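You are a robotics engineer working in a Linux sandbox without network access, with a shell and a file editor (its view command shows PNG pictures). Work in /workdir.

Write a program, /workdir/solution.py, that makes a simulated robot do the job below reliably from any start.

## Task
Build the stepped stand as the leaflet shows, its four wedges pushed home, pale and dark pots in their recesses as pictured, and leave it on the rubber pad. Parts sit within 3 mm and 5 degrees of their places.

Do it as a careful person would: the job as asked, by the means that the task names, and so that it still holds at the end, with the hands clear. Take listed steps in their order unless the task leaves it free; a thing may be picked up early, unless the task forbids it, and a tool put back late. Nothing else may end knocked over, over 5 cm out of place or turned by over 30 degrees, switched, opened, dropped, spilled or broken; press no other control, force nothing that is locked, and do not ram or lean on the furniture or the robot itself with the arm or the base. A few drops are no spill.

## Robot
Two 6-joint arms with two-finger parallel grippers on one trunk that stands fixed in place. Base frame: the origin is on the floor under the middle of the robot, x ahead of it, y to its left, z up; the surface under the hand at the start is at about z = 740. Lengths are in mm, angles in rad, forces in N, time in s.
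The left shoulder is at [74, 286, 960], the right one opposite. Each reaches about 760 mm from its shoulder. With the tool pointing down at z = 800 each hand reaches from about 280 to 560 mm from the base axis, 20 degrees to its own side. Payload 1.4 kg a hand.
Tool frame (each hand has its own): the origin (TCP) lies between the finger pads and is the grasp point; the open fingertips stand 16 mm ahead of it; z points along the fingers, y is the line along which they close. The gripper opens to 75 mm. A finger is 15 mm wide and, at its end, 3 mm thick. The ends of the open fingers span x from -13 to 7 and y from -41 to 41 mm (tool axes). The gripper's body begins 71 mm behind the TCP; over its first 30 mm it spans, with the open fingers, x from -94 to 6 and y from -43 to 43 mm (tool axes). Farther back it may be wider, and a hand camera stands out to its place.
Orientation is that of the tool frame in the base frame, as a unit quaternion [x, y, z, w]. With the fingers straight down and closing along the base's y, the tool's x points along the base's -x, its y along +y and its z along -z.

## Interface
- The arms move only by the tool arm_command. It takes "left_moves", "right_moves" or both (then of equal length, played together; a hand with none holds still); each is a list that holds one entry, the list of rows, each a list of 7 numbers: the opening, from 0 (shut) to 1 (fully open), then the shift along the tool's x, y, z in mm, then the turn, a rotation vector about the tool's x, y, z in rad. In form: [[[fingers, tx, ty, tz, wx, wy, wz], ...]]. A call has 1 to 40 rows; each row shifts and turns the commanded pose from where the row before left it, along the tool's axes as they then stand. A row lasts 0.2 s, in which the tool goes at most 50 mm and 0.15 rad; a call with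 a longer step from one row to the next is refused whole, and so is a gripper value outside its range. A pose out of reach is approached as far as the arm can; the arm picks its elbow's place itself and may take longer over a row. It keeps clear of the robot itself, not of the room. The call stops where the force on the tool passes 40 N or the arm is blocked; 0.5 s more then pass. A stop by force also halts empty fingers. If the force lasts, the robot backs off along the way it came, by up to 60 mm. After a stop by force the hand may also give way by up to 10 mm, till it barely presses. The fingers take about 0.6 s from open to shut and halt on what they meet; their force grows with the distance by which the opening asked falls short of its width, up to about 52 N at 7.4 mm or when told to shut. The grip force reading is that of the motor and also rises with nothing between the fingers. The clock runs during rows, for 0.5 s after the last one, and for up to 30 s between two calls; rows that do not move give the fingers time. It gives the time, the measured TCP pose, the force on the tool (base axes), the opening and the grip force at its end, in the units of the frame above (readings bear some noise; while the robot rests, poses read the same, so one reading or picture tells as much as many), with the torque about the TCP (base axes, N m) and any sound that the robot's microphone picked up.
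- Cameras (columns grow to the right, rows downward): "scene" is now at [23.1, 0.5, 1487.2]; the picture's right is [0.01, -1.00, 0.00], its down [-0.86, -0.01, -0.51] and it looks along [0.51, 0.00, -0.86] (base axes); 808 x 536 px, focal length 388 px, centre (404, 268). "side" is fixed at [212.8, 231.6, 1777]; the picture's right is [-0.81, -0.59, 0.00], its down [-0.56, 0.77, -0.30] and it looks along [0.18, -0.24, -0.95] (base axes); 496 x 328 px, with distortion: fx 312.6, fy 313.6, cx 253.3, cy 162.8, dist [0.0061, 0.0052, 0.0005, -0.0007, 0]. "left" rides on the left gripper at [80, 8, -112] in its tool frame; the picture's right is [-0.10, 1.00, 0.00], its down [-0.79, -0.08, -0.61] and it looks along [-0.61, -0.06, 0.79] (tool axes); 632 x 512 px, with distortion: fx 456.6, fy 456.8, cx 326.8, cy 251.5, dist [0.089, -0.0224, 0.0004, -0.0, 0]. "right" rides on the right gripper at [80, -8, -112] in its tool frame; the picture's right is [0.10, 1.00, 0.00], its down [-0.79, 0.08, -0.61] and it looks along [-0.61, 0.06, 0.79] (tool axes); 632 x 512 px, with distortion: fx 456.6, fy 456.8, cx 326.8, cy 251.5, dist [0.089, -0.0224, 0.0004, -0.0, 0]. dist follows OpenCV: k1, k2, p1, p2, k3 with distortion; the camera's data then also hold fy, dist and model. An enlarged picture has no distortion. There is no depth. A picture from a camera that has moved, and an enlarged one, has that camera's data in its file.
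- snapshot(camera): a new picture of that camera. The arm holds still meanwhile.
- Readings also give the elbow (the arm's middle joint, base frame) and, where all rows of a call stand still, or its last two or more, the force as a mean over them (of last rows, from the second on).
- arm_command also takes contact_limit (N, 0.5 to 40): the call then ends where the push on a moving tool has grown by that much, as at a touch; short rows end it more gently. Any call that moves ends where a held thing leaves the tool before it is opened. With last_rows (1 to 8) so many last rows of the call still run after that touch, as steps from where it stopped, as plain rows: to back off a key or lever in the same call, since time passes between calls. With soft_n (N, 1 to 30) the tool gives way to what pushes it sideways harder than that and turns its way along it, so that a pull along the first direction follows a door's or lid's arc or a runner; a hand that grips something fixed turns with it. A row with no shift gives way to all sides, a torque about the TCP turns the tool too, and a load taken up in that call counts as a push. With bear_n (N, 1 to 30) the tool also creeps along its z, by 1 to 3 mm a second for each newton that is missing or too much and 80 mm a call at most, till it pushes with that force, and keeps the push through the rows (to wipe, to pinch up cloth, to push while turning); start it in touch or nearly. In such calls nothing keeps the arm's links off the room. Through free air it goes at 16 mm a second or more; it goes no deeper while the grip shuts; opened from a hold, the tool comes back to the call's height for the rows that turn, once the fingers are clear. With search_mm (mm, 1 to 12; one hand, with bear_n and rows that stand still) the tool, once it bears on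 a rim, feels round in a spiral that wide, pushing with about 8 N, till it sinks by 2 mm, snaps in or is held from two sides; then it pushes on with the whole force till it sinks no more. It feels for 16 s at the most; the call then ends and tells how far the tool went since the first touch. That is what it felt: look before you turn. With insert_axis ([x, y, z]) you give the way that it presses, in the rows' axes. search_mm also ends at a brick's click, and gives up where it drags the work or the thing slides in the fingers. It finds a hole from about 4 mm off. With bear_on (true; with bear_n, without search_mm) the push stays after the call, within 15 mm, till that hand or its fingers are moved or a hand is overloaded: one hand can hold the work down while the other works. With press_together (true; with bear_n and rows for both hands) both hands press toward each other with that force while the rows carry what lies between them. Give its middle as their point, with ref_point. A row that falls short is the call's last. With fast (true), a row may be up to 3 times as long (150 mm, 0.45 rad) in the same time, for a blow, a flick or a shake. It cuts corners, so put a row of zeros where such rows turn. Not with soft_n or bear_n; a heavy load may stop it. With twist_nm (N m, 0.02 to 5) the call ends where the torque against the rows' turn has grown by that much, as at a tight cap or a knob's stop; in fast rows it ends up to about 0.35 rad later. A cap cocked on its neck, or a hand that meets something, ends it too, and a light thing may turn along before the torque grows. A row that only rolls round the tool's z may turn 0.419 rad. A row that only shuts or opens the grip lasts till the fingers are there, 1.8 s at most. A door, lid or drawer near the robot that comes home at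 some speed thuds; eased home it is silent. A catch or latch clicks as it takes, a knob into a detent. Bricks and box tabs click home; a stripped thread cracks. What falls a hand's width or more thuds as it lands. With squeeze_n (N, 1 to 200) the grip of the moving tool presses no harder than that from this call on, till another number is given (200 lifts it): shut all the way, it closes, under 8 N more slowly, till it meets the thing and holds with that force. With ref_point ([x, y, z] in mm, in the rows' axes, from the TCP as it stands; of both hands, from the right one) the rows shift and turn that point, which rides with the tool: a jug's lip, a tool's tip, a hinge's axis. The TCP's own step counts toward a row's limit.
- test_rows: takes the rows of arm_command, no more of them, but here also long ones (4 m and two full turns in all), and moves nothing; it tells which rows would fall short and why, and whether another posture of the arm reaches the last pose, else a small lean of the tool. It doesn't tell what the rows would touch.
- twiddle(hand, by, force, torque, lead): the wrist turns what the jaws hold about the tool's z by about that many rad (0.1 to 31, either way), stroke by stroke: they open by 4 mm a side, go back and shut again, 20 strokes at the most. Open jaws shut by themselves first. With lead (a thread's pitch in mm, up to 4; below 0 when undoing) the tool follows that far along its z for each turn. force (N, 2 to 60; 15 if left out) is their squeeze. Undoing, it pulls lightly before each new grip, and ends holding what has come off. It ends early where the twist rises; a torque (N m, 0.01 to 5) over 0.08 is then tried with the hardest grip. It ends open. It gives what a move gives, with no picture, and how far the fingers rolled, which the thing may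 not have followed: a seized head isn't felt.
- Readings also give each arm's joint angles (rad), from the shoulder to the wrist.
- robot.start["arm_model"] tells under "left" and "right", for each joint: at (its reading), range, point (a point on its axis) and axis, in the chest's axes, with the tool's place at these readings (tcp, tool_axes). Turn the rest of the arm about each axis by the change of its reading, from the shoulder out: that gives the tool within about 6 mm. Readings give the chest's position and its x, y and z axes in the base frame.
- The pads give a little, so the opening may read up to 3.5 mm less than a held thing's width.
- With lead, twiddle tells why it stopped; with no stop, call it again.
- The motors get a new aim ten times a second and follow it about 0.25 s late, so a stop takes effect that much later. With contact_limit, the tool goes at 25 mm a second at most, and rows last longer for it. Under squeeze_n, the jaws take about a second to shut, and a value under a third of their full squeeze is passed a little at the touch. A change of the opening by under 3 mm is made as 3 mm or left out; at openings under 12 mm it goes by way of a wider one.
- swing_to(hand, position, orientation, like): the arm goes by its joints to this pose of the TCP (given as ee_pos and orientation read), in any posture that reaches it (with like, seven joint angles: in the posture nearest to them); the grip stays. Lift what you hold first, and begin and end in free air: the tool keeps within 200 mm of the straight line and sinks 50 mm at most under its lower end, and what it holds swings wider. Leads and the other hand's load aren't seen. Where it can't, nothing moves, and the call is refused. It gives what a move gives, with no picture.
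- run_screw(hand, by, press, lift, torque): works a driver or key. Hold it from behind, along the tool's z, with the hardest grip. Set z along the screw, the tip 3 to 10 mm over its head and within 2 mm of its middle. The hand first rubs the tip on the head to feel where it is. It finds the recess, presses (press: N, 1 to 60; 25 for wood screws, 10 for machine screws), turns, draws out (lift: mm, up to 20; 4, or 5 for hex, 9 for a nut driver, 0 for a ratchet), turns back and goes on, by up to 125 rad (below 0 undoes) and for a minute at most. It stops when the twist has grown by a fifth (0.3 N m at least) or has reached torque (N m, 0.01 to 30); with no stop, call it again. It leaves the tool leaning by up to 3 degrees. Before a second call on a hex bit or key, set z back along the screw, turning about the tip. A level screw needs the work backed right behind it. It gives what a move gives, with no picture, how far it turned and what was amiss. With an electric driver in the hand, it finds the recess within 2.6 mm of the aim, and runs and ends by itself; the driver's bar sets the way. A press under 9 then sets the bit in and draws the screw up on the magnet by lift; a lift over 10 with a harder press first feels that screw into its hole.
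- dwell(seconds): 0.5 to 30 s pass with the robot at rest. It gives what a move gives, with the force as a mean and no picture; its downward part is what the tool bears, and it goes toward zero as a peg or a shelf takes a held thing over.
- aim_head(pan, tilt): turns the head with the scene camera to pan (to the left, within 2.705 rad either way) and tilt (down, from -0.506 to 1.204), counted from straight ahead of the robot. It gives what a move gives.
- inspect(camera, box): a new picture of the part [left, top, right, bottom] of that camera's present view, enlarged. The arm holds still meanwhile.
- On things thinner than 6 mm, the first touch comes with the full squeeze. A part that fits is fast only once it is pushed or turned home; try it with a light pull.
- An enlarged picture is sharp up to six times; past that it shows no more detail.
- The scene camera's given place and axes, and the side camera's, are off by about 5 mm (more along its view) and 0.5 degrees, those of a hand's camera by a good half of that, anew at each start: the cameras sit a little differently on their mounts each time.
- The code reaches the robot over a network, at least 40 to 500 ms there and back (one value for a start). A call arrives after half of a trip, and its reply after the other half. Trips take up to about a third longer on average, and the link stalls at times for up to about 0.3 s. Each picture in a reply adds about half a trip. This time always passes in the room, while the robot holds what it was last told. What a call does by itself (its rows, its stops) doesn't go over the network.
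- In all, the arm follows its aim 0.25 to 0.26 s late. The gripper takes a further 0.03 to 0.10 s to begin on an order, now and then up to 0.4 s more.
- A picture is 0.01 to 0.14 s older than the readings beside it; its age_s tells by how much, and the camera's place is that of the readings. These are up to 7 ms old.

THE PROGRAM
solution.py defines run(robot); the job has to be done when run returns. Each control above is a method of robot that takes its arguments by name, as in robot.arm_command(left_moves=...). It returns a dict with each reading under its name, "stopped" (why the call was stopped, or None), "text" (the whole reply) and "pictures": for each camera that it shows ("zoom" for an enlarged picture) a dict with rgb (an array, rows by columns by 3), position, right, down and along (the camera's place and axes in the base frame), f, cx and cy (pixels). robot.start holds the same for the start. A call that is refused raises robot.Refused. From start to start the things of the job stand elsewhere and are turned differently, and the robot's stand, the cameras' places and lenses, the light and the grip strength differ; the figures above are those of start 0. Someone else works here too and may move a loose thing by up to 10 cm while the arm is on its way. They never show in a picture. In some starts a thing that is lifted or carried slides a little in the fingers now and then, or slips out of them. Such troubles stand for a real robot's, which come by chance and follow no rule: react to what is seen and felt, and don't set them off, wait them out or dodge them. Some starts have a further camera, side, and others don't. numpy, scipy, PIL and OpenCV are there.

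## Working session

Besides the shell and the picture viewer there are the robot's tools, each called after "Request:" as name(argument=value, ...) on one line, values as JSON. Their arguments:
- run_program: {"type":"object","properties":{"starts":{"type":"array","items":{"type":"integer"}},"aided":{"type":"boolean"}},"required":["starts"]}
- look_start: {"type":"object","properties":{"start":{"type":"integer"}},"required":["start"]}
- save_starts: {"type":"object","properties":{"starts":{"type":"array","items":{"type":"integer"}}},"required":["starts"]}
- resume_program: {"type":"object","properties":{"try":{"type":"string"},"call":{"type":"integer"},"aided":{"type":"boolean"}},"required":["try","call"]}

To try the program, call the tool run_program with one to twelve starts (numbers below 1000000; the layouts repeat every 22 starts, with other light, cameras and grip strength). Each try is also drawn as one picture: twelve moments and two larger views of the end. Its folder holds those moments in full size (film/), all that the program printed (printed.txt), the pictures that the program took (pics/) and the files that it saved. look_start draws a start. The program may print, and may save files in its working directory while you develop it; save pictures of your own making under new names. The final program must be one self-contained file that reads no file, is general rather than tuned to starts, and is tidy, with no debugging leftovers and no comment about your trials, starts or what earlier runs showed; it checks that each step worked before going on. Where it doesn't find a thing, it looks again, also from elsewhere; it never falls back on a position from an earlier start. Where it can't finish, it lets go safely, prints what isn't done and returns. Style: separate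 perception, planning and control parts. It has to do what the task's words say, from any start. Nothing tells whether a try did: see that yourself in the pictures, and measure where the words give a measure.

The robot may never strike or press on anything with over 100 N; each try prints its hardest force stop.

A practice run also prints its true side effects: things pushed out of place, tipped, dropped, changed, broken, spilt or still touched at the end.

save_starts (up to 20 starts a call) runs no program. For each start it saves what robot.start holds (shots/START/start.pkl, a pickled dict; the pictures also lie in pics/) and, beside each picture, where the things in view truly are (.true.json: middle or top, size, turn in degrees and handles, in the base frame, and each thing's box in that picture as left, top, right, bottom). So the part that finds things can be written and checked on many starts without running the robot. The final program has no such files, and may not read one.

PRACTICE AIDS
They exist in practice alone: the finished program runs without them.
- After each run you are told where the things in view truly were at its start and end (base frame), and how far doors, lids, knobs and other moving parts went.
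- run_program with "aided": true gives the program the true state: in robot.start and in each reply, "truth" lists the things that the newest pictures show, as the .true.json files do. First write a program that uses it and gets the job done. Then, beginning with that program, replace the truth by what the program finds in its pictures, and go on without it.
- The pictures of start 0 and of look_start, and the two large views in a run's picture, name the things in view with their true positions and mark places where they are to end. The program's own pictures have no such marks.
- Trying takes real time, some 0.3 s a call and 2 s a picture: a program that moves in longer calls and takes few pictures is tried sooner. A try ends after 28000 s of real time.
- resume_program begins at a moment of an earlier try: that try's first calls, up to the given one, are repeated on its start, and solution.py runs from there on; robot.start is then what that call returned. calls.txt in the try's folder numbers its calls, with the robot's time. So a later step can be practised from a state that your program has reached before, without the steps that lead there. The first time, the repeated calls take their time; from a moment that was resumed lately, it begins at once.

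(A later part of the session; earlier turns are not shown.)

Request:
run_program(starts=[212,213,214,215,216,217,218,219,220,221,222,223], aided=false)

```text
start 212: the program ran to its end; ended at 1810 s after 1028 calls; force stops 0; side effects: none; picture: runs/070_start212/film.png
truly, at the start (base frame, mm): rubber pad top [415.0, -100.0, 744.0], turned -90.0 degrees; stepped side board middle [399.0, -279.0, 847.0], turned 0.0 degrees; stepped side board middle [399.0, -331.0, 847.0], turned 0.0 degrees; tenoned stretcher middle [576.0, 169.0, 746.0], turned -89.0 degrees; tenoned stretcher middle [636.0, 184.0, 746.0], turned -87.0 degrees; wedge middle [570.0, -359.0, 765.0], turned 0.0 degrees; wedge middle [570.0, -393.0, 765.0], turned 0.0 degrees; wedge middle [570.0, -427.0, 765.0], turned 0.0 degrees; wedge middle [570.0, -461.0, 765.0], turned 0.0 degrees; step shelf middle [306.0, 170.0, 745.0], turned -86.0 degrees; pale little pot middle [399.0, -393.0, 768.0], turned 107.0 degrees; dark little pot middle [307.0, -402.0, 768.0], turned 152.0 degrees; step shelf middle [403.0, 174.0, 745.0], turned -83.0 degrees; dark little pot middle [636.0, -288.0, 768.0], turned 171.0 degrees; pale little pot middle [373.0, -480.0, 768.0], turned -101.0 degrees; step shelf middle [491.0, 162.0, 745.0], turned -90.0 degrees
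truly, at the end (base frame, mm): rubber pad top [415.0, -100.0, 744.0], turned -90.0 degrees; stepped side board middle [404.0, -201.0, 846.0], turned 2.0 degrees; stepped side board middle [400.0, -29.0, 847.0], turned 2.0 degrees; tenoned stretcher middle [462.0, -113.0, 772.0], turned -88.0 degrees; tenoned stretcher middle [338.0, -117.0, 772.0], turned -88.0 degrees; wedge middle [340.0, -216.0, 778.0], turned 90.0 degrees; wedge middle [335.0, -17.0, 777.0], turned -88.0 degrees; wedge middle [465.0, -213.0, 777.0], turned -88.0 degrees; wedge middle [459.0, -13.0, 779.0], turned -86.0 degrees; step shelf middle [328.0, -117.0, 807.0], turned -89.0 degrees; pale little pot middle [327.0, -76.0, 835.0], turned 91.0 degrees; dark little pot middle [329.0, -157.0, 835.0], turned -88.0 degrees; step shelf middle [451.0, -113.0, 871.0], turned -89.0 degrees; dark little pot middle [452.0, -153.0, 899.0], turned -179.0 degrees; pale little pot middle [390.0, -155.0, 867.0], turned 2.0 degrees; step shelf middle [389.0, -115.0, 839.0], turned -88.0 degrees
The stand is built.

start 213: the program ran to its end; ended at 1682 s after 1065 calls; force stops 0; side effects: none; picture: runs/070_start213/film.png
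truly, at the start (base frame, mm): rubber pad top [315.0, 0.0, 744.0], turned -90.0 degrees; stepped side board middle [299.0, -179.0, 847.0], turned 0.0 degrees; stepped side board middle [299.0, -231.0, 847.0], turned 0.0 degrees; tenoned stretcher middle [467.0, 265.0, 746.0], turned -90.0 degrees; tenoned stretcher middle [548.0, 113.0, 746.0], turned 91.0 degrees; wedge middle [470.0, -259.0, 765.0], turned 0.0 degrees; wedge middle [470.0, -293.0, 765.0], turned 0.0 degrees; wedge middle [470.0, -327.0, 765.0], turned 0.0 degrees; wedge middle [470.0, -361.0, 765.0], turned 0.0 degrees; step shelf middle [203.0, 263.0, 745.0], turned -94.0 degrees; pale little pot middle [556.0, -284.0, 768.0], turned -58.0 degrees; dark little pot middle [563.0, -380.0, 768.0], turned -121.0 degrees; step shelf middle [312.0, 264.0, 745.0], turned -88.0 degrees; dark little pot middle [477.0, -156.0, 768.0], turned -95.0 degrees; pale little pot middle [231.0, -320.0, 768.0], turned 104.0 degrees; step shelf middle [404.0, 288.0, 745.0], turned -92.0 degrees
truly, at the end (base frame, mm): rubber pad top [315.0, 0.0, 744.0], turned -90.0 degrees; stepped side board middle [304.0, -109.0, 847.0], turned -1.0 degrees; stepped side board middle [306.0, 62.0, 846.0], turned -1.0 degrees; tenoned stretcher middle [365.0, -25.0, 772.0], turned -91.0 degrees; tenoned stretcher middle [240.0, -23.0, 772.0], turned 89.0 degrees; wedge middle [239.0, -123.0, 778.0], turned 88.0 degrees; wedge middle [241.0, 77.0, 782.0], turned -88.0 degrees; wedge middle [364.0, -124.0, 777.0], turned -91.0 degrees; wedge middle [366.0, 75.0, 778.0], turned -90.0 degrees; step shelf middle [354.0, -24.0, 871.0], turned -91.0 degrees; pale little pot middle [354.0, 16.0, 899.0], turned -90.0 degrees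; dark little pot middle [353.0, -63.0, 899.0], turned -91.0 degrees; step shelf middle [231.0, -23.0, 807.0], turned -91.0 degrees; dark little pot middle [231.0, -63.0, 835.0], turned 179.0 degrees; pale little pot middle [291.0, -64.0, 867.0], turned 179.0 degrees; step shelf middle [292.0, -23.0, 839.0], turned -91.0 degrees
The stand is built.

start 214: the program ran to its end; ended at 1655 s after 1089 calls; force stops 0; side effects: none; picture: runs/070_start214/film.png
truly, at the start (base frame, mm): rubber pad top [415.0, 0.0, 744.0], turned -90.0 degrees; stepped side board middle [399.0, -179.0, 847.0], turned 0.0 degrees; stepped side board middle [399.0, -231.0, 847.0], turned 0.0 degrees; tenoned stretcher middle [563.0, 267.0, 746.0], turned -93.0 degrees; tenoned stretcher middle [631.0, 186.0, 746.0], turned -87.0 degrees; wedge middle [570.0, -259.0, 765.0], turned 0.0 degrees; wedge middle [570.0, -293.0, 765.0], turned 0.0 degrees; wedge middle [570.0, -327.0, 765.0], turned 0.0 degrees; step shelf middle [300.0, 266.0, 745.0], turned -91.0 degrees; pale little pot middle [296.0, -299.0, 768.0], turned 93.0 degrees; dark little pot middle [291.0, -385.0, 768.0], turned 49.0 degrees; step shelf middle [394.0, 267.0, 745.0], turned -90.0 degrees; dark little pot middle [688.0, -295.0, 768.0], turned -107.0 degrees; pale little pot middle [490.0, -344.0, 768.0], turned 41.0 degrees; step shelf middle [488.0, 266.0, 745.0], turned -91.0 degrees; pale little pot middle [572.0, -195.0, 768.0], turned -34.0 degrees
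truly, at the end (base frame, mm): rubber pad top [415.0, 0.0, 744.0], turned -90.0 degrees; stepped side board middle [395.0, -93.0, 847.0], turned 3.0 degrees; stepped side board middle [387.0, 78.0, 847.0], turned 3.0 degrees; tenoned stretcher middle [451.0, -5.0, 772.0], turned -87.0 degrees; tenoned stretcher middle [327.0, -11.0, 772.0], turned -87.0 degrees; wedge middle [331.0, -111.0, 779.0], turned 92.0 degrees; wedge middle [456.0, -105.0, 777.0], turned -88.0 degrees; wedge middle [446.0, 95.0, 778.0], turned -86.0 degrees; step shelf middle [317.0, -11.0, 807.0], turned -87.0 degrees; pale little pot middle [296.0, -299.0, 768.0], turned 93.0 degrees; dark little pot middle [291.0, -385.0, 768.0], turned 49.0 degrees; step shelf middle [378.0, -8.0, 839.0], turned -87.0 degrees; dark little pot middle [688.0, -295.0, 768.0], turned -107.0 degrees; pale little pot middle [490.0, -344.0, 768.0], turned 41.0 degrees; step shelf middle [440.0, -5.0, 871.0], turned -87.0 degrees; pale little pot middle [572.0, -195.0, 768.0], turned -34.0 degrees
Stopped: the sign can't be made out in the hand. Not done: the sign, the pots, the last check.

start 215: the program ran to its end; ended at 796 s after 594 calls; force stops 0; side effects: none; picture: runs/070_start215/film.png
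truly, at the start (base frame, mm): rubber pad top [365.0, -50.0, 744.0], turned -90.0 degrees; stepped side board middle [349.0, -229.0, 847.0], turned 0.0 degrees; stepped side board middle [349.0, -281.0, 847.0], turned 0.0 degrees; tenoned stretcher middle [514.0, 213.0, 746.0], turned -92.0 degrees; tenoned stretcher middle [571.0, 200.0, 746.0], turned -92.0 degrees; wedge middle [520.0, -309.0, 765.0], turned 0.0 degrees; wedge middle [520.0, -343.0, 765.0], turned 0.0 degrees; wedge middle [520.0, -377.0, 765.0], turned 0.0 degrees; wedge middle [520.0, -411.0, 765.0], turned 0.0 degrees; step shelf middle [257.0, 224.0, 745.0], turned -96.0 degrees; pale little pot middle [260.0, -341.0, 768.0], turned -95.0 degrees; dark little pot middle [255.0, -450.0, 768.0], turned 130.0 degrees; step shelf middle [353.0, 212.0, 745.0], turned -90.0 degrees; dark little pot middle [420.0, -411.0, 768.0], turned -76.0 degrees; pale little pot middle [339.0, -452.0, 768.0], turned 130.0 degrees; step shelf middle [437.0, 213.0, 745.0], turned -88.0 degrees
truly, at the end (base frame, mm): rubber pad top [365.0, -50.0, 744.0], turned -90.0 degrees; stepped side board middle [352.0, -151.0, 847.0], turned 0.0 degrees; stepped side board middle [353.0, -11.0, 769.0], turned 1.0 degrees; tenoned stretcher middle [287.0, -67.0, 763.0], turned -89.0 degrees; tenoned stretcher middle [410.0, -66.0, 763.0], turned -89.0 degrees; wedge middle [520.0, -309.0, 765.0], turned 0.0 degrees; wedge middle [520.0, -343.0, 765.0], turned 0.0 degrees; wedge middle [520.0, -377.0, 765.0], turned 0.0 degrees; wedge middle [520.0, -411.0, 765.0], turned 0.0 degrees; step shelf middle [257.0, 224.0, 745.0], turned -96.0 degrees; pale little pot middle [260.0, -341.0, 768.0], turned -95.0 degrees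; dark little pot middle [255.0, -450.0, 768.0], turned 130.0 degrees; step shelf middle [353.0, 212.0, 745.0], turned -90.0 degrees; dark little pot middle [420.0, -411.0, 768.0], turned -76.0 degrees; pale little pot middle [339.0, -452.0, 768.0], turned 130.0 degrees; step shelf middle [437.0, 213.0, 745.0], turned -88.0 degrees
Stopped: the board went astray. Not done: the second board, the wedges, the shelves, the sign, the pots, the last check.

start 216: the program ran to its end; ended at 1649 s after 1082 calls; force stops 0; side effects: none; picture: runs/070_start216/film.png
truly, at the start (base frame, mm): rubber pad top [415.0, 0.0, 744.0], turned -90.0 degrees; stepped side board middle [399.0, -179.0, 847.0], turned 0.0 degrees; stepped side board middle [399.0, -231.0, 847.0], turned 0.0 degrees; tenoned stretcher middle [571.0, 258.0, 746.0], turned -93.0 degrees; tenoned stretcher middle [629.0, 265.0, 746.0], turned -90.0 degrees; wedge middle [570.0, -259.0, 765.0], turned 0.0 degrees; wedge middle [570.0, -293.0, 765.0], turned 0.0 degrees; wedge middle [570.0, -327.0, 765.0], turned 0.0 degrees; wedge middle [570.0, -361.0, 765.0], turned 0.0 degrees; step shelf middle [316.0, 271.0, 745.0], turned -88.0 degrees; pale little pot middle [481.0, -366.0, 768.0], turned -106.0 degrees; dark little pot middle [307.0, -333.0, 768.0], turned 166.0 degrees; step shelf middle [403.0, 262.0, 745.0], turned -90.0 degrees; dark little pot middle [675.0, -273.0, 768.0], turned 105.0 degrees; pale little pot middle [667.0, -399.0, 768.0], turned -81.0 degrees; step shelf middle [491.0, 264.0, 745.0], turned -94.0 degrees
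truly, at the end (base frame, mm): rubber pad top [415.0, 0.0, 744.0], turned -90.0 degrees; stepped side board middle [404.0, -103.0, 846.0], turned 0.0 degrees; stepped side board middle [404.0, 68.0, 846.0], turned 0.0 degrees; tenoned stretcher middle [464.0, -17.0, 772.0], turned -90.0 degrees; tenoned stretcher middle [340.0, -18.0, 772.0], turned -90.0 degrees; wedge middle [340.0, -118.0, 779.0], turned 90.0 degrees; wedge middle [340.0, 82.0, 778.0], turned -88.0 degrees; wedge middle [464.0, -117.0, 777.0], turned -90.0 degrees; wedge middle [463.0, 83.0, 778.0], turned -88.0 degrees; step shelf middle [391.0, -17.0, 839.0], turned -90.0 degrees; pale little pot middle [391.0, -56.0, 867.0], turned 1.0 degrees; dark little pot middle [391.0, 22.0, 867.0], turned -90.0 degrees; step shelf middle [330.0, -17.0, 807.0], turned -90.0 degrees; dark little pot middle [455.0, -57.0, 899.0], turned 90.0 degrees; pale little pot middle [454.0, 23.0, 899.0], turned 0.0 degrees; step shelf middle [454.0, -17.0, 871.0], turned -90.0 degrees
The stand is built.

start 217: the program ran to its end; ended at 1657 s after 960 calls; force stops 0; side effects: none; picture: runs/070_start217/film.png
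truly, at the start (base frame, mm): rubber pad top [365.0, -50.0, 744.0], turned -90.0 degrees; stepped side board middle [349.0, -229.0, 847.0], turned 0.0 degrees; stepped side board middle [349.0, -281.0, 847.0], turned 0.0 degrees; tenoned stretcher middle [514.0, 218.0, 746.0], turned -92.0 degrees; tenoned stretcher middle [568.0, 205.0, 746.0], turned -91.0 degrees; wedge middle [520.0, -309.0, 765.0], turned 0.0 degrees; wedge middle [520.0, -343.0, 765.0], turned 0.0 degrees; wedge middle [520.0, -377.0, 765.0], turned 0.0 degrees; wedge middle [520.0, -411.0, 765.0], turned 0.0 degrees; step shelf middle [265.0, 220.0, 745.0], turned -85.0 degrees; pale little pot middle [347.0, -370.0, 768.0], turned 27.0 degrees; dark little pot middle [449.0, -338.0, 768.0], turned 30.0 degrees; step shelf middle [356.0, 216.0, 745.0], turned -86.0 degrees; dark little pot middle [655.0, -386.0, 768.0], turned -136.0 degrees; pale little pot middle [540.0, -233.0, 768.0], turned 169.0 degrees; step shelf middle [445.0, 222.0, 745.0], turned -90.0 degrees
truly, at the end (base frame, mm): rubber pad top [365.0, -50.0, 744.0], turned -90.0 degrees; stepped side board middle [355.0, -151.0, 847.0], turned 1.0 degrees; stepped side board middle [352.0, 20.0, 846.0], turned 1.0 degrees; tenoned stretcher middle [289.0, -67.0, 772.0], turned -89.0 degrees; tenoned stretcher middle [413.0, -65.0, 772.0], turned -89.0 degrees; wedge middle [287.0, 33.0, 777.0], turned -88.0 degrees; wedge middle [415.0, -164.0, 777.0], turned -89.0 degrees; wedge middle [411.0, 35.0, 778.0], turned -87.0 degrees; step shelf middle [340.0, -66.0, 839.0], turned -89.0 degrees; pale little pot middle [279.0, -27.0, 835.0], turned 1.0 degrees; dark little pot middle [281.0, -107.0, 835.0], turned 1.0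 degrees; step shelf middle [403.0, -65.0, 871.0], turned -89.0 degrees; dark little pot middle [405.0, -104.0, 899.0], turned -89.0 degrees; pale little pot middle [341.0, -106.0, 867.0], turned -179.0 degrees; step shelf middle [279.0, -67.0, 807.0], turned -89.0 degrees; pale little pot middle [402.0, -24.0, 899.0], turned 91.0 degrees
The stand is built.

start 218: the program ran to its end; ended at 1639 s after 1065 calls; force stops 0; side effects: none; picture: runs/070_start218/film.png
truly, at the start (base frame, mm): rubber pad top [365.0, -50.0, 744.0], turned -90.0 degrees; stepped side board middle [349.0, -229.0, 847.0], turned 0.0 degrees; stepped side board middle [349.0, -281.0, 847.0], turned 0.0 degrees; tenoned stretcher middle [517.0, 209.0, 746.0], turned -92.0 degrees; tenoned stretcher middle [587.0, 167.0, 746.0], turned -89.0 degrees; wedge middle [520.0, -309.0, 765.0], turned 0.0 degrees; wedge middle [520.0, -343.0, 765.0], turned 0.0 degrees; wedge middle [520.0, -377.0, 765.0], turned 0.0 degrees; wedge middle [520.0, -411.0, 765.0], turned 0.0 degrees; step shelf middle [250.0, 215.0, 745.0], turned -90.0 degrees; pale little pot middle [286.0, -339.0, 768.0], turned -99.0 degrees; dark little pot middle [440.0, -428.0, 768.0], turned 75.0 degrees; step shelf middle [336.0, 214.0, 745.0], turned -91.0 degrees; dark little pot middle [453.0, -349.0, 768.0], turned -58.0 degrees; pale little pot middle [357.0, -444.0, 768.0], turned -79.0 degrees; step shelf middle [438.0, 232.0, 745.0], turned -96.0 degrees
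truly, at the end (base frame, mm): rubber pad top [365.0, -50.0, 744.0], turned -90.0 degrees; stepped side board middle [358.0, -154.0, 847.0], turned 3.0 degrees; stepped side board middle [350.0, 17.0, 847.0], turned 3.0 degrees; tenoned stretcher middle [413.0, -66.0, 772.0], turned -87.0 degrees; tenoned stretcher middle [289.0, -71.0, 772.0], turned -87.0 degrees; wedge middle [294.0, -171.0, 779.0], turned 92.0 degrees; wedge middle [285.0, 28.0, 778.0], turned -87.0 degrees; wedge middle [418.0, -165.0, 778.0], turned -88.0 degrees; wedge middle [408.0, 34.0, 779.0], turned -86.0 degrees; step shelf middle [279.0, -72.0, 807.0], turned -87.0 degrees; pale little pot middle [278.0, -32.0, 835.0], turned 3.0 degrees; dark little pot middle [405.0, -106.0, 899.0], turned -177.0 degrees; step shelf middle [403.0, -66.0, 871.0], turned -87.0 degrees; dark little pot middle [339.0, -29.0, 867.0], turned -87.0 degrees; pale little pot middle [401.0, -27.0, 899.0], turned 3.0 degrees; step shelf middle [342.0, -69.0, 839.0], turned -87.0 degrees
The stand is built.

start 219: the program ran to its end; ended at 1809 s after 1177 calls; force stops 0; side effects: none; picture: runs/070_start219/film.png
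truly, at the start (base frame, mm): rubber pad top [465.0, -50.0, 744.0], turned -90.0 degrees; stepped side board middle [449.0, -229.0, 847.0], turned 0.0 degrees; stepped side board middle [449.0, -281.0, 847.0], turned 0.0 degrees; tenoned stretcher middle [616.0, 210.0, 746.0], turned -83.0 degrees; tenoned stretcher middle [679.0, 215.0, 746.0], turned -90.0 degrees; wedge middle [620.0, -309.0, 765.0], turned 0.0 degrees; wedge middle [620.0, -343.0, 765.0], turned 0.0 degrees; wedge middle [620.0, -377.0, 765.0], turned 0.0 degrees; wedge middle [620.0, -411.0, 765.0], turned 0.0 degrees; step shelf middle [355.0, 218.0, 745.0], turned -89.0 degrees; pale little pot middle [350.0, -331.0, 768.0], turned 83.0 degrees; dark little pot middle [382.0, -437.0, 768.0], turned -177.0 degrees; step shelf middle [432.0, 222.0, 745.0], turned -90.0 degrees; dark little pot middle [427.0, -347.0, 768.0], turned -118.0 degrees; pale little pot middle [465.0, -441.0, 768.0], turned -66.0 degrees; step shelf middle [530.0, 221.0, 745.0], turned -92.0 degrees
truly, at the end (base frame, mm): rubber pad top [465.0, -50.0, 744.0], turned -90.0 degrees; stepped side board middle [448.0, -151.0, 846.0], turned 0.0 degrees; stepped side board middle [448.0, 20.0, 847.0], turned 0.0 degrees; tenoned stretcher middle [508.0, -65.0, 772.0], turned -90.0 degrees; tenoned stretcher middle [383.0, -66.0, 772.0], turned -90.0 degrees; wedge middle [384.0, -166.0, 779.0], turned 89.0 degrees; wedge middle [383.0, 34.0, 778.0], turned -89.0 degrees; wedge middle [508.0, -165.0, 777.0], turned -90.0 degrees; wedge middle [507.0, 34.0, 778.0], turned -88.0 degrees; step shelf middle [436.0, -66.0, 839.0], turned -90.0 degrees; pale little pot middle [374.0, -26.0, 835.0], turned 90.0 degrees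; dark little pot middle [496.0, -107.0, 899.0], turned -90.0 degrees; step shelf middle [374.0, -66.0, 807.0], turned -90.0 degrees; dark little pot middle [374.0, -106.0, 835.0], turned -90.0 degrees; pale little pot middle [437.0, -106.0, 867.0], turned 0.0 degrees; step shelf middle [497.0, -66.0, 871.0], turned -90.0 degrees
The stand is built.

start 220: the program ran to its end; ended at 2428 s after 1813 calls; force stops 0; side effects: none; picture: runs/070_start220/film.png
truly, at the start (base frame, mm): rubber pad top [415.0, 0.0, 744.0], turned -90.0 degrees; stepped side board middle [399.0, -179.0, 847.0], turned 0.0 degrees; stepped side board middle [399.0, -231.0, 847.0], turned 0.0 degrees; tenoned stretcher middle [567.0, 265.0, 746.0], turned -90.0 degrees; tenoned stretcher middle [631.0, 211.0, 746.0], turned -91.0 degrees; wedge middle [570.0, -259.0, 765.0], turned 0.0 degrees; wedge middle [570.0, -293.0, 765.0], turned 0.0 degrees; wedge middle [570.0, -327.0, 765.0], turned 0.0 degrees; wedge middle [570.0, -361.0, 765.0], turned 0.0 degrees; step shelf middle [316.0, 274.0, 745.0], turned -95.0 degrees; pale little pot middle [301.0, -360.0, 768.0], turned 123.0 degrees; dark little pot middle [572.0, -185.0, 768.0], turned -32.0 degrees; step shelf middle [403.0, 262.0, 745.0], turned -90.0 degrees; dark little pot middle [383.0, -283.0, 768.0], turned 42.0 degrees; pale little pot middle [461.0, -361.0, 768.0], turned -78.0 degrees; step shelf middle [491.0, 262.0, 745.0], turned -90.0 degrees
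truly, at the end (base frame, mm): rubber pad top [415.0, 0.0, 744.0], turned -90.0 degrees; stepped side board middle [411.0, -97.0, 847.0], turned 0.0 degrees; stepped side board middle [413.0, 75.0, 847.0], turned 0.0 degrees; tenoned stretcher middle [472.0, -11.0, 772.0], turned -90.0 degrees; tenoned stretcher middle [348.0, -10.0, 772.0], turned -90.0 degrees; wedge middle [347.0, -111.0, 779.0], turned 89.0 degrees; wedge middle [348.0, 89.0, 777.0], turned -90.0 degrees; wedge middle [471.0, -111.0, 777.0], turned -91.0 degrees; wedge middle [472.0, 89.0, 779.0], turned -89.0 degrees; step shelf middle [461.0, -12.0, 871.0], turned -91.0 degrees; pale little pot middle [461.0, 28.0, 899.0], turned 179.0 degrees; dark little pot middle [400.0, 28.0, 867.0], turned -90.0 degrees; step shelf middle [338.0, -10.0, 807.0], turned -91.0 degrees; dark little pot middle [338.0, -50.0, 835.0], turned 89.0 degrees; pale little pot middle [339.0, 30.0, 835.0], turned -90.0 degrees; step shelf middle [400.0, -11.0, 839.0], turned -91.0 degrees
The stand is built.

start 221: the program ran to its end; ended at 2190 s after 1223 calls; force stops 0; side effects: none; picture: runs/070_start221/film.png
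truly, at the start (base frame, mm): rubber pad top [415.0, -50.0, 744.0], turned -90.0 degrees; stepped side board middle [400.0, -229.0, 847.0], turned 0.0 degrees; stepped side board middle [400.0, -281.0, 847.0], turned 0.0 degrees; tenoned stretcher middle [571.0, 219.0, 746.0], turned -87.0 degrees; tenoned stretcher middle [628.0, 194.0, 746.0], turned -89.0 degrees; wedge middle [570.0, -309.0, 765.0], turned 0.0 degrees; wedge middle [570.0, -343.0, 765.0], turned 0.0 degrees; wedge middle [570.0, -377.0, 765.0], turned 0.0 degrees; wedge middle [570.0, -411.0, 765.0], turned 0.0 degrees; step shelf middle [313.0, 216.0, 745.0], turned -94.0 degrees; pale little pot middle [297.0, -336.0, 768.0], turned -102.0 degrees; dark little pot middle [330.0, -440.0, 768.0], turned -151.0 degrees; step shelf middle [403.0, 212.0, 745.0], turned -90.0 degrees; dark little pot middle [424.0, -422.0, 768.0], turned 95.0 degrees; pale little pot middle [587.0, -215.0, 768.0], turned -46.0 degrees; step shelf middle [500.0, 237.0, 745.0], turned -92.0 degrees
truly, at the end (base frame, mm): stepped side board middle [407.0, -152.0, 846.0], turned 0.0 degrees; stepped side board middle [407.0, 19.0, 847.0], turned 0.0 degrees; tenoned stretcher middle [466.0, -66.0, 772.0], turned -90.0 degrees; tenoned stretcher middle [343.0, -66.0, 772.0], turned -90.0 degrees; wedge middle [342.0, -166.0, 777.0], turned 90.0 degrees; wedge middle [343.0, 34.0, 778.0], turned -89.0 degrees; wedge middle [466.0, -166.0, 778.0], turned -90.0 degrees; wedge middle [466.0, 33.0, 777.0], turned -89.0 degrees; step shelf middle [332.0, -67.0, 807.0], turned -90.0 degrees; pale little pot middle [332.0, -27.0, 835.0], turned 0.0 degrees; dark little pot middle [395.0, -26.0, 867.0], turned -90.0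 degrees; step shelf middle [394.0, -67.0, 839.0], turned -90.0 degrees; dark little pot middle [332.0, -106.0, 835.0], turned 90.0 degrees; pale little pot middle [394.0, -107.0, 867.0], turned -91.0 degrees; step shelf middle [457.0, -67.0, 871.0], turned -90.0 degrees; pale little pot middle [457.0, -27.0, 899.0], turned 1.0 degrees
The stand is built.

start 222: the program ran to its end; ended at 2164 s after 1090 calls; force stops 0; side effects: none; picture: runs/070_start222/film.png
truly, at the start (base frame, mm): rubber pad top [415.0, -50.0, 744.0], turned -90.0 degrees; stepped side board middle [399.0, -229.0, 847.0], turned 0.0 degrees; stepped side board middle [399.0, -281.0, 847.0], turned 0.0 degrees; tenoned stretcher middle [574.0, 221.0, 746.0], turned -88.0 degrees; tenoned stretcher middle [629.0, 215.0, 746.0], turned -90.0 degrees; wedge middle [570.0, -309.0, 765.0], turned 0.0 degrees; wedge middle [570.0, -343.0, 765.0], turned 0.0 degrees; wedge middle [570.0, -377.0, 765.0], turned 0.0 degrees; wedge middle [570.0, -411.0, 765.0], turned 0.0 degrees; step shelf middle [305.0, 221.0, 745.0], turned -93.0 degrees; pale little pot middle [590.0, -215.0, 768.0], turned -18.0 degrees; dark little pot middle [302.0, -388.0, 768.0], turned -105.0 degrees; step shelf middle [407.0, 222.0, 745.0], turned -94.0 degrees; dark little pot middle [380.0, -382.0, 768.0], turned -25.0 degrees; pale little pot middle [413.0, -465.0, 768.0], turned 93.0 degrees; step shelf middle [491.0, 212.0, 745.0], turned -90.0 degrees
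truly, at the end (base frame, mm): rubber pad top [415.0, -50.0, 744.0], turned -90.0 degrees; stepped side board middle [409.0, -152.0, 846.0], turned 2.0 degrees; stepped side board middle [403.0, 19.0, 847.0], turned 2.0 degrees; tenoned stretcher middle [465.0, -64.0, 772.0], turned -88.0 degrees; tenoned stretcher middle [341.0, -69.0, 772.0], turned -88.0 degrees; wedge middle [345.0, -169.0, 778.0], turned 91.0 degrees; wedge middle [338.0, 31.0, 778.0], turned -87.0 degrees; wedge middle [469.0, -164.0, 778.0], turned -88.0 degrees; wedge middle [461.0, 36.0, 778.0], turned -86.0 degrees; step shelf middle [331.0, -70.0, 807.0], turned -88.0 degrees; pale little pot middle [396.0, -106.0, 867.0], turned -88.0 degrees; dark little pot middle [392.0, -27.0, 867.0], turned 2.0 degrees; step shelf middle [455.0, -64.0, 871.0], turned -88.0 degrees; dark little pot middle [333.0, -110.0, 835.0], turned 2.0 degrees; pale little pot middle [452.0, -24.0, 899.0], turned -178.0 degrees; step shelf middle [393.0, -67.0, 839.0], turned -88.0 degrees
The stand is built.

start 223: the program ran to its end; ended at 1667 s after 1002 calls; force stops 0; side effects: none; picture: runs/070_start223/film.png
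truly, at the start (base frame, mm): rubber pad top [315.0, -100.0, 744.0], turned -90.0 degrees; stepped side board middle [299.0, -279.0, 847.0], turned 0.0 degrees; stepped side board middle [299.0, -331.0, 847.0], turned 0.0 degrees; tenoned stretcher middle [468.0, 171.0, 746.0], turned -89.0 degrees; tenoned stretcher middle [570.0, 92.0, 746.0], turned -90.0 degrees; wedge middle [470.0, -359.0, 765.0], turned 0.0 degrees; wedge middle [470.0, -393.0, 765.0], turned 0.0 degrees; wedge middle [470.0, -461.0, 765.0], turned 0.0 degrees; step shelf middle [210.0, 168.0, 745.0], turned -89.0 degrees; pale little pot middle [278.0, -419.0, 768.0], turned -81.0 degrees; dark little pot middle [204.0, -498.0, 768.0], turned 30.0 degrees; step shelf middle [303.0, 163.0, 745.0], turned -94.0 degrees; dark little pot middle [383.0, -411.0, 768.0], turned 62.0 degrees; pale little pot middle [380.0, -509.0, 768.0], turned 32.0 degrees; step shelf middle [391.0, 162.0, 745.0], turned -90.0 degrees; pale little pot middle [533.0, -495.0, 768.0], turned 3.0 degrees
truly, at the end (base frame, mm): rubber pad top [315.0, -100.0, 744.0], turned -90.0 degrees; stepped side board middle [305.0, -207.0, 846.0], turned 0.0 degrees; stepped side board middle [304.0, -36.0, 847.0], turned 0.0 degrees; tenoned stretcher middle [364.0, -121.0, 772.0], turned -90.0 degrees; tenoned stretcher middle [240.0, -122.0, 772.0], turned -90.0 degrees; wedge middle [239.0, -22.0, 777.0], turned -89.0 degrees; wedge middle [365.0, -221.0, 778.0], turned -90.0 degrees; wedge middle [363.0, -21.0, 778.0], turned -89.0 degrees; step shelf middle [354.0, -122.0, 871.0], turned -89.0 degrees; pale little pot middle [278.0, -419.0, 768.0], turned -81.0 degrees; dark little pot middle [204.0, -498.0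, 768.0], turned 30.0 degrees; step shelf middle [230.0, -122.0, 807.0], turned -90.0 degrees; dark little pot middle [383.0, -411.0, 768.0], turned 62.0 degrees; pale little pot middle [380.0, -509.0, 768.0], turned 32.0 degrees; step shelf middle [292.0, -122.0, 839.0], turned -90.0 degrees; pale little pot middle [533.0, -495.0, 768.0], turned 3.0 degrees
Stopped: the sign can't be brought to its place. Not done: the sign, the pots, the last check.
```

```bash
cd /workdir; for s in 214 223 215; do echo == $s; ls runs/070_start$s | tr '\n' ' '; echo; tail -3 runs/070_start$s/calls.txt | cut -c1-200; done; cat tools/pics2.py
```

```text
== 214
calls.txt film film.png pics printed.txt solution.py 
1087 1645.4 s arm_command
1088 1647.3 s arm_command
1089 1654.4 s arm_command
== 223
calls.txt film film.png pics printed.txt solution.py 
1000 1665.4 s arm_command
1001 1665.6 s inspect
1002 1666.6 s inspect
== 215
calls.txt film film.png pics printed.txt solution.py 
592 790.2 s arm_command
593 792.2 s arm_command
594 795.9 s arm_command
"""pics2.py RUN COLS WIDTH CALL..: a mosaic of the pictures of these calls of a run without logs"""
import sys,glob,os
from PIL import Image, ImageDraw
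def files(run):
    d='/workdir/runs/'+run+'/'
    calls=[l.split() for l in open(d+'calls.txt') if l[0].isdigit()]
    pc=[int(c[0]) for c in calls if c[3] in('snapshot','inspect')]
    fs=sorted((p for p in glob.glob(d+'pics/*.png') if not os.path.basename(p).startswith('000')),key=lambda p:int(os.path.basename(p).split('_')[0]))
    return dict(zip(pc,fs)),len(pc),len(fs)
if __name__=='__main__':
    m,a,b=files(sys.argv[1]); cols,W=int(sys.argv[2]),int(sys.argv[3]); ims=[]
    for c in sys.argv[4:]:
        i=Image.open(m[int(c)]).convert('RGB'); i=i.resize((W,int(i.height*W/i.width))); ImageDraw.Draw(i).text((5,5),c,fill=(255,255,0)); ims.append(i)
    rows=[ims[i:i+cols] for i in range(0,len(ims),cols)]
    s=Image.new('RGB',(W*cols,sum(max(i.height for i in r) for r in rows))); y=0
    for r in rows:
        for k,i in enumerate(r): s.paste(i,(k*W,y))
        y+=max(i.height for i in r)
    s.save('/tmp/a.jpg',quality=88); print('ok',a,b)
```

View /workdir/runs/070_start214/film.png

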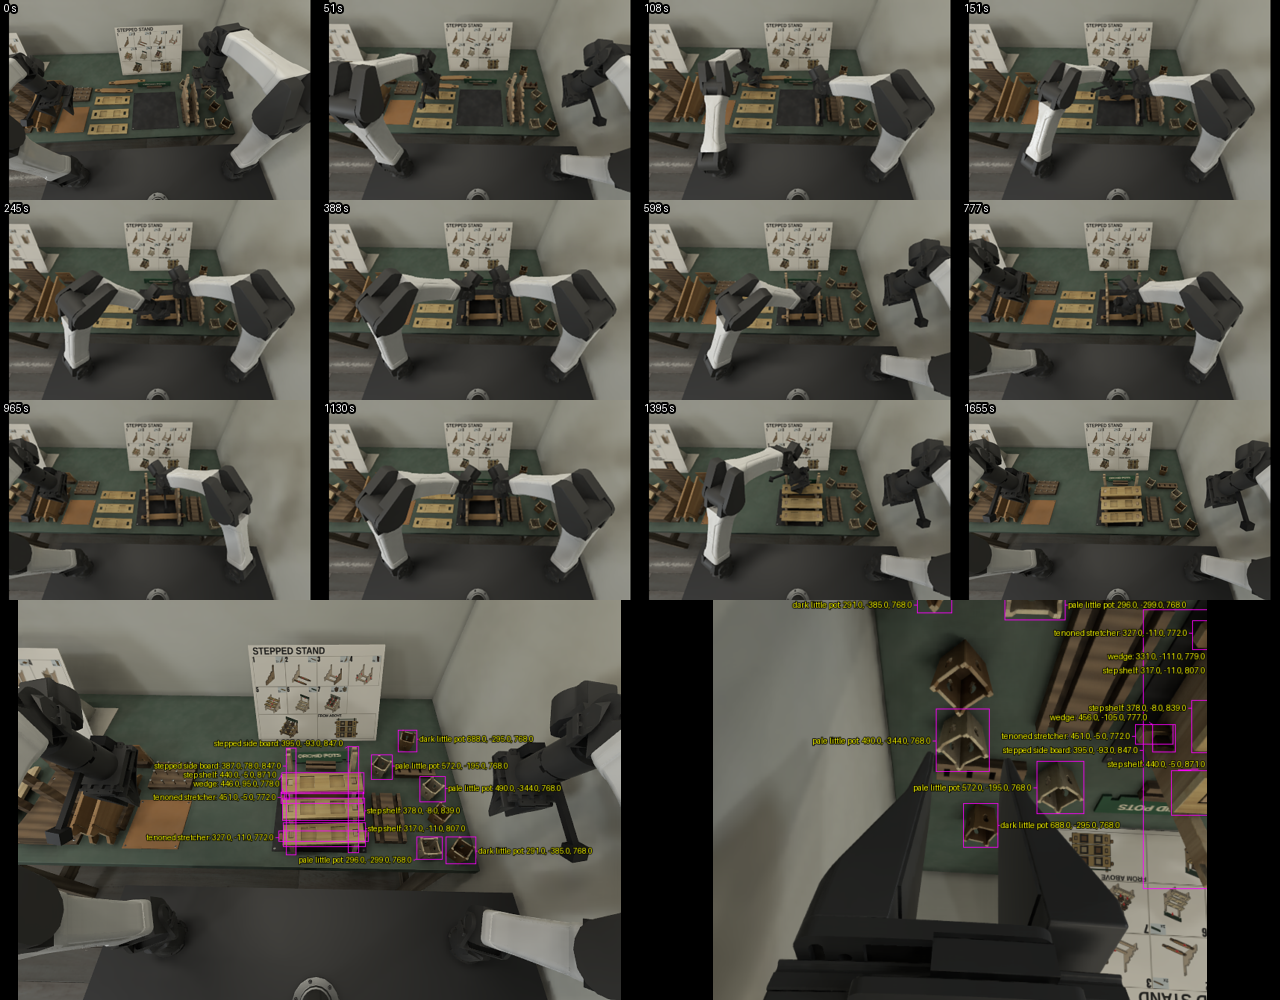

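View /workdir/runs/070_start223/film.png

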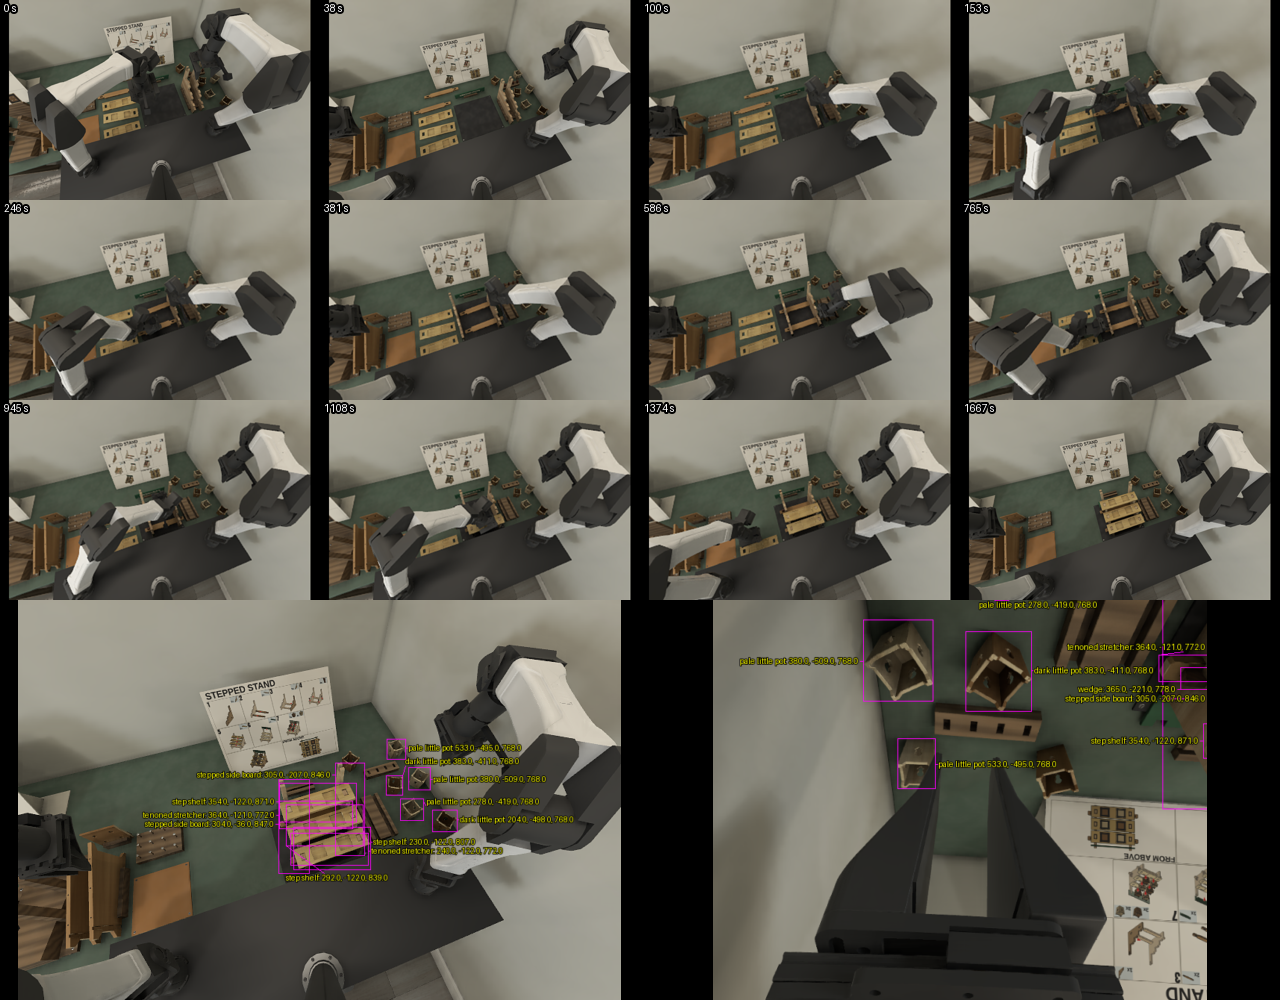

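View /workdir/runs/070_start215/film.png

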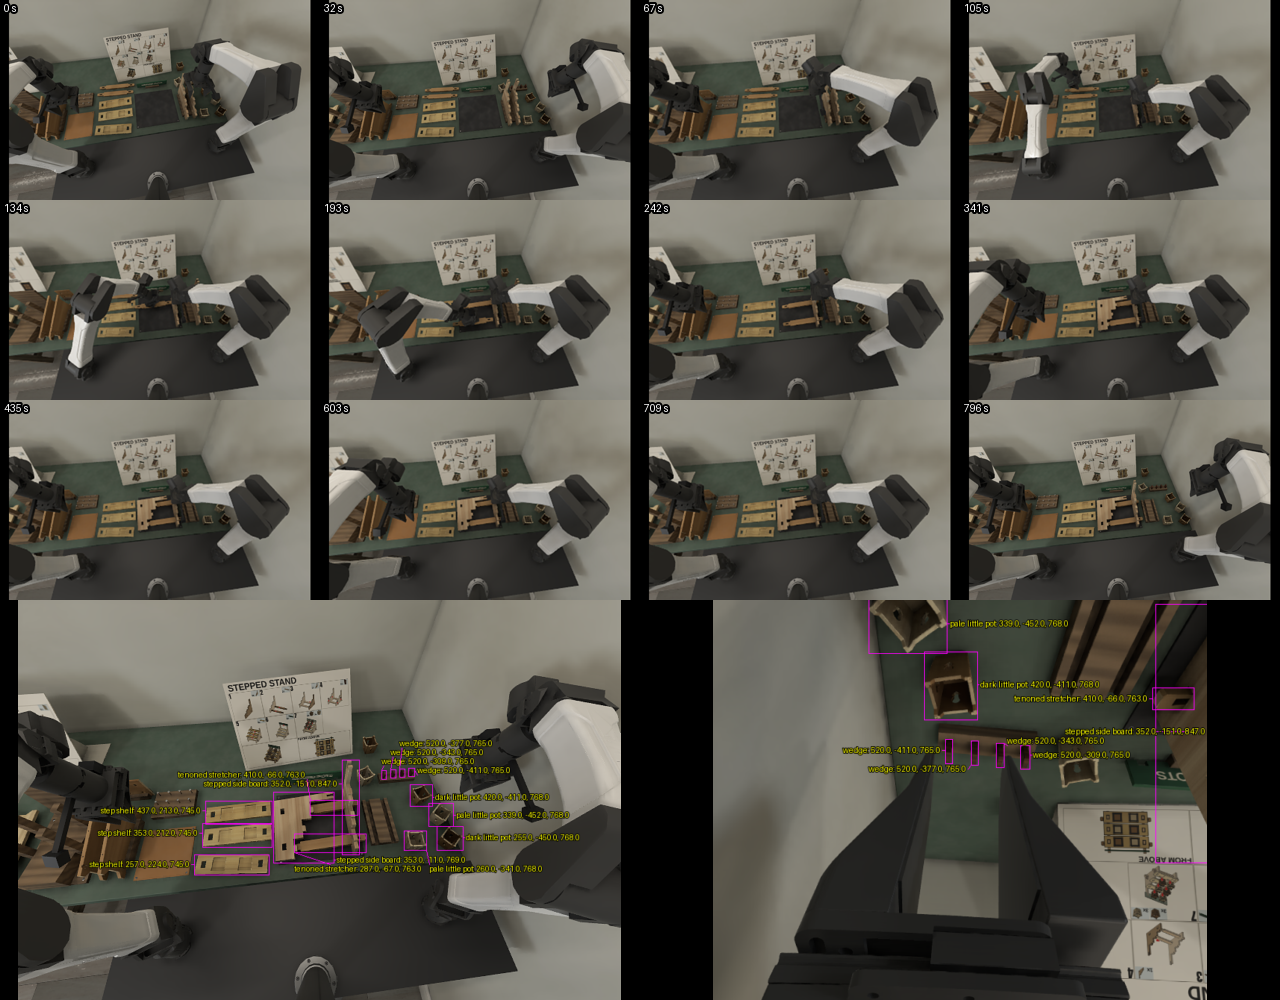

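```bash
cd /workdir && python3 - <<'E'
for s,a,b in ((214,985,1089),(223,905,1002),(215,195,290)):
    L=[l.split() for l in open(f'runs/070_start{s}/calls.txt') if l[0].isdigit()]
    print(s,' '.join(f"{c[0]}{ {'arm_command':'','snapshot':'S','inspect':'I','aim_head':'H'}[c[3]]}"+(f"({float(c[1]):.0f})" if i%8==0 else '') for i,c in enumerate(L) if a<=int(c[0])<=b))
E
cat src/i_hands.py | sed -n 1,52p; sed -n 123,215p src/i_hands.py
```

```text
214 985I(1553) 986 987 988 989 990S 991I 992S 993I(1560) 994S 995I 996S 997I 998S 999I 1000S 1001I(1565) 1002 1003 1004 1005 1006I 1007I 1008 1009(1575) 1010 1011 1012S 1013I 1014S 1015I 1016S 1017I(1580) 1018S 1019I 1020S 1021I 1022S 1023I 1024 1025(1587) 1026 1027 1028I 1029I 1030 1031 1032 1033(1596) 1034S 1035I 1036S 1037I 1038S 1039I 1040S 1041I(1600) 1042S 1043I 1044S 1045I 1046 1047 1048 1049(1608) 1050I 1051I 1052 1053 1054 1055 1056S 1057I(1615) 1058S 1059I 1060S 1061I 1062S 1063I 1064S 1065I(1620) 1066S 1067I 1068 1069 1070 1071 1072 1073(1633) 1074S 1075S 1076I 1077S 1078I 1079S 1080I 1081S(1639) 1082I 1083S 1084I 1085 1086 1087 1088 1089(1654)
223 905(1527) 906 907S 908 909 910 911 912 913(1538) 914 915 916 917S 918 919 920 921(1552) 922 923 924 925 926 927I 928I 929I(1565) 930I 931I 932I 933 934I 935I 936I 937I(1573) 938S 939S 940 941 942I 943 944S 945(1592) 946 947 948 949 950I 951I 952I 953I(1605) 954I 955I 956 957I 958I 959I 960I 961S(1614) 962S 963 964I 965I 966I 967I 968S 969S(1623) 970 971I 972I 973I 974I 975S 976S 977(1636) 978I 979 980 981 982 983I 984I 985(1646) 986 987 988 989I 990I 991 992 993(1656) 994 995I 996I 997 998 999 1000 1001I(1666) 1002I
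215 195 196 197S 198 199 200 201(306) 202S 203 204 205 206 207I 208I 209I(315) 210I 211I 212I 213I 214I 215 216I 217I(323) 218I 219I 220S 221S 222 223I 224I 225I(332) 226I 227S 228S 229 230I 231I 232I 233I(342) 234S 235S 236 237I 238I 239I 240I 241S(353) 242S 243 244I 245I 246I 247I 248I 249I(358) 250 251I 252I 253I 254I 255I 256I 257S(372) 258S 259 260I 261I 262I 263I 264I 265I(379) 266S 267S 268 269 270 271I 272I 273I(393) 274I 275I 276I 277I 278I 279 280I 281I(400) 282I 283I 284S 285S 286 287I 288I 289I(409) 290I


# ---------------------------------------------------------------- control: taking, carrying and letting go

HOVER = 45.0


class Hands:
    """Moves of the arms that are planned round the room and checked by the cameras."""

    def __init__(self, rig, world, eyes):
        self.rig, self.world, self.eyes = rig, world, eyes

    def planner(self, arm, ignore=(), opening=None):
        return Planner(arm, self.world, [a for a in self.rig.arms if a is not arm], ignore, opening)

    def travel(self, arm, T, ignore=()):
        route = self.planner(arm, ignore).route(T)
        arm.lead = 0.5 * arm.lead
        arm.glide(route, 0.8 if arm.held else 1.0)
        arm.settle(T, 4.0)

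    def carry(self, arm, place, measure):
        """Takes the held part to the pose that place() gives, and measures it before it sinks in among other things."""
        self.travel(arm, self.planner(arm).clear_above(self.tool_for(arm, place())))
        measure()
        if np.linalg.norm(gap(arm.held.T, place())[0]) > 8:
            arm.move(self.tool_for(arm, place()), 4.0)
            measure()

    def withdraw(self, arm):
        """Stops pressing and rises clear."""
        arm.relax()
        if arm.held:
            arm.bear()
        arm.glide([self.planner(arm).clear_above(arm.tool.T)], 0.4)

    def rest_pose(self, arm):
        if arm.sign > 0:
            return hand_pose((300, 400, 1000), X, 15)
        return hand_pose((290, self.world.pad.T[1, 3] - 350, 1015), X, 15)

    def park(self, arm):
        if np.linalg.norm(gap(arm.tool.T, self.rest_pose(arm))[0]) > 30:
            self.travel(arm, self.rest_pose(arm))

    def make_way(self):
        """Takes the free hands out of the scene camera's sight."""
        for arm in self.rig.arms:
            if not arm.held:
                self.park(arm)

    def seize(self, arm, part, grasps, doubt, later=(), ignore=()):
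        """Takes a part by the best of some grasps, just as it stands."""
        grasp = self.choose(arm, part, grasps, later, ignore, turnable=False)
        if not grasp:
            raise Trouble("the %s can't be taken" % part.name)
        self.take(arm, part, grasp, doubt)

    def lift(self, arm, height):
        """Raises the held part and measures it. The opening doesn't tell whether a pot's thin wall is in the fingers, so
        a pot that isn't seen there is given up where it was taken."""
        part, start = arm.held, arm.tool.T
        arm.bear()
        arm.retreat(Z * height, 0.03, 0.4)
        try:
            self.measure(arm)
        except Trouble:
            if part.shape is not POT:
                raise
            arm.glide([start], 0.3)
            self.let_go(arm)
            raise Lost(part)

    def measure(self, arm, others=(), scene=None):
        """Finds the held part in the hand, and other bodies with it. A wedge is too thin for its size to tell its distance
        from the hand's camera; only the scene camera can."""
        part, usual, before = arm.held, arm.held.surprise, arm.held.local
        sight = unit(apply(before, part.shape.middle) - arm.camera.local[:3, 3])
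        if part.shape is WEDGE and scene is not None:
            way = np.r_[sight @ before[:3, :3], 0, 0, 0]
            part.doubt = part.doubt + 2 * np.outer(way, way)
        around = corners_of([part]) if scene is None else scene
        tries = [(before, 0.01 * usual, 0.7, None)] * (part.shape is WEDGE and scene is None) \
            + [(before, usual, 0.45, scene), (before, 6 * usual, 0.25, around)] \
            + [(turned(before, 0.05 * axis, PINCH), usual, 0.6, around) for axis in (X, -X, Z, -Z)]
        for part.local, part.surprise, faintest, points in tries:
            fit = self.eyes.look(arm, [part, *others], [], points, [part], faintest)
            if fit:
                break
        part.surprise = usual
        if not fit:
            part.local = before
            raise Trouble("the %s can't be made out in the hand" % part.name)
        moved = apply(part.local - before, part.shape.middle)
        ranged = any(self.eyes.confirms(fit, part, 0.6, 15, view) for view in fit.views[1:])
        if part.shape is WEDGE and not ranged and np.linalg.norm(moved) < 4.5:
            part.local = shifted(part.local, -(moved @ sight) * sight)

    def tool_for(self, arm, T):
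        """The pose of the tool that gives the held part this pose."""
        return T @ inv(arm.held.local)

    def bring(self, arm, T, point=(0, 0, 0), within=0.8):
        """Takes the held part straight to a pose, most exactly at a point of it."""
        arm.move(self.tool_for(arm, T), within, apply(arm.held.local, point))

    def line_up(self, arm, joint, measure, offset):
        """Brings the held part to just before its opening, always the same way, so that the joints' friction repeats."""
        depths = -5, -5, -5, -3.8, -2.6, -1.6, -1.3, -1.3
        for again in range(6):
            poses = [self.tool_for(arm, shifted(joint.path(depth), offset)) for depth in depths]
            arm.play(poses)
            arm.correct(poses[-1])
            measure()
            miss, allowed = joint.miss(arm.held) - offset, 1 + 0.15 * again
            self.note("line", miss, joint.depth(arm.held))
            if joint.tight and again and joint.depth(arm.held) < -4.5:
                arm.held.T = shifted(arm.held.T, -joint.depth(arm.held) * joint.way)
                raise Trouble("the %s has met the rim early" % arm.held.name)
            if (np.abs([miss @ joint.across, np.linalg.norm(miss)]) < 0.55 * allowed * np.array(joint.play)).all():
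                return

    def drive(self, arm, joint, offset=0.0, vigour=1.0):
        """Slides the held part into its joint, pressing the harder the less it advances and keeping it from tilting."""
        part, force, twist = arm.held, 0.0, np.zeros(3)
        side = joint.aside * (joint.depth(part) < 0.75 * joint.home)
        for _ in range(30):
            before = joint.depth(part)
            aside = side * (force > 0) * min(1.5 * vigour ** 2 + 0.15 * force, 5)
            arm.effort = force * joint.way + aside, apply(part.local, joint.point)
            steps = (1, 2, 3, 4, 4) if force else (1.2, 2.4, 3.6, 4.8, 6, 6)
            poses = [shifted(joint.path(min(before + step, joint.home + 1)), offset) for step in steps]
            bend = min(vigour, 1.5) * Arm.WRIST_GIVE * np.cross(arm.tool.T[:3, 2], force * joint.way)
            arm.play([self.tool_for(arm, turned(T, twist + bend, apply(T, joint.point))) for T in poses])
            depth = joint.depth(part)
            tilt = gap(part.T, joint.path(depth))[1] + bend
            twist = np.clip(0.8 * twist + 0.6 * tilt, -0.1, 0.1) * (force > 0)
            self.note("drive", force, depth, joint.miss(part), np.degrees(tilt), arm.force)
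            if joint.tight and np.linalg.norm(joint.miss(part)) > 7 + 0.4 * force:
                arm.effort = None
                arm.play([arm.tool.T] * 2)
                raise Trouble("the %s has slid aside" % part.name)
            if depth < before + 2:
                most = vigour * joint.push[int(depth > 0.3 * joint.home)]
```

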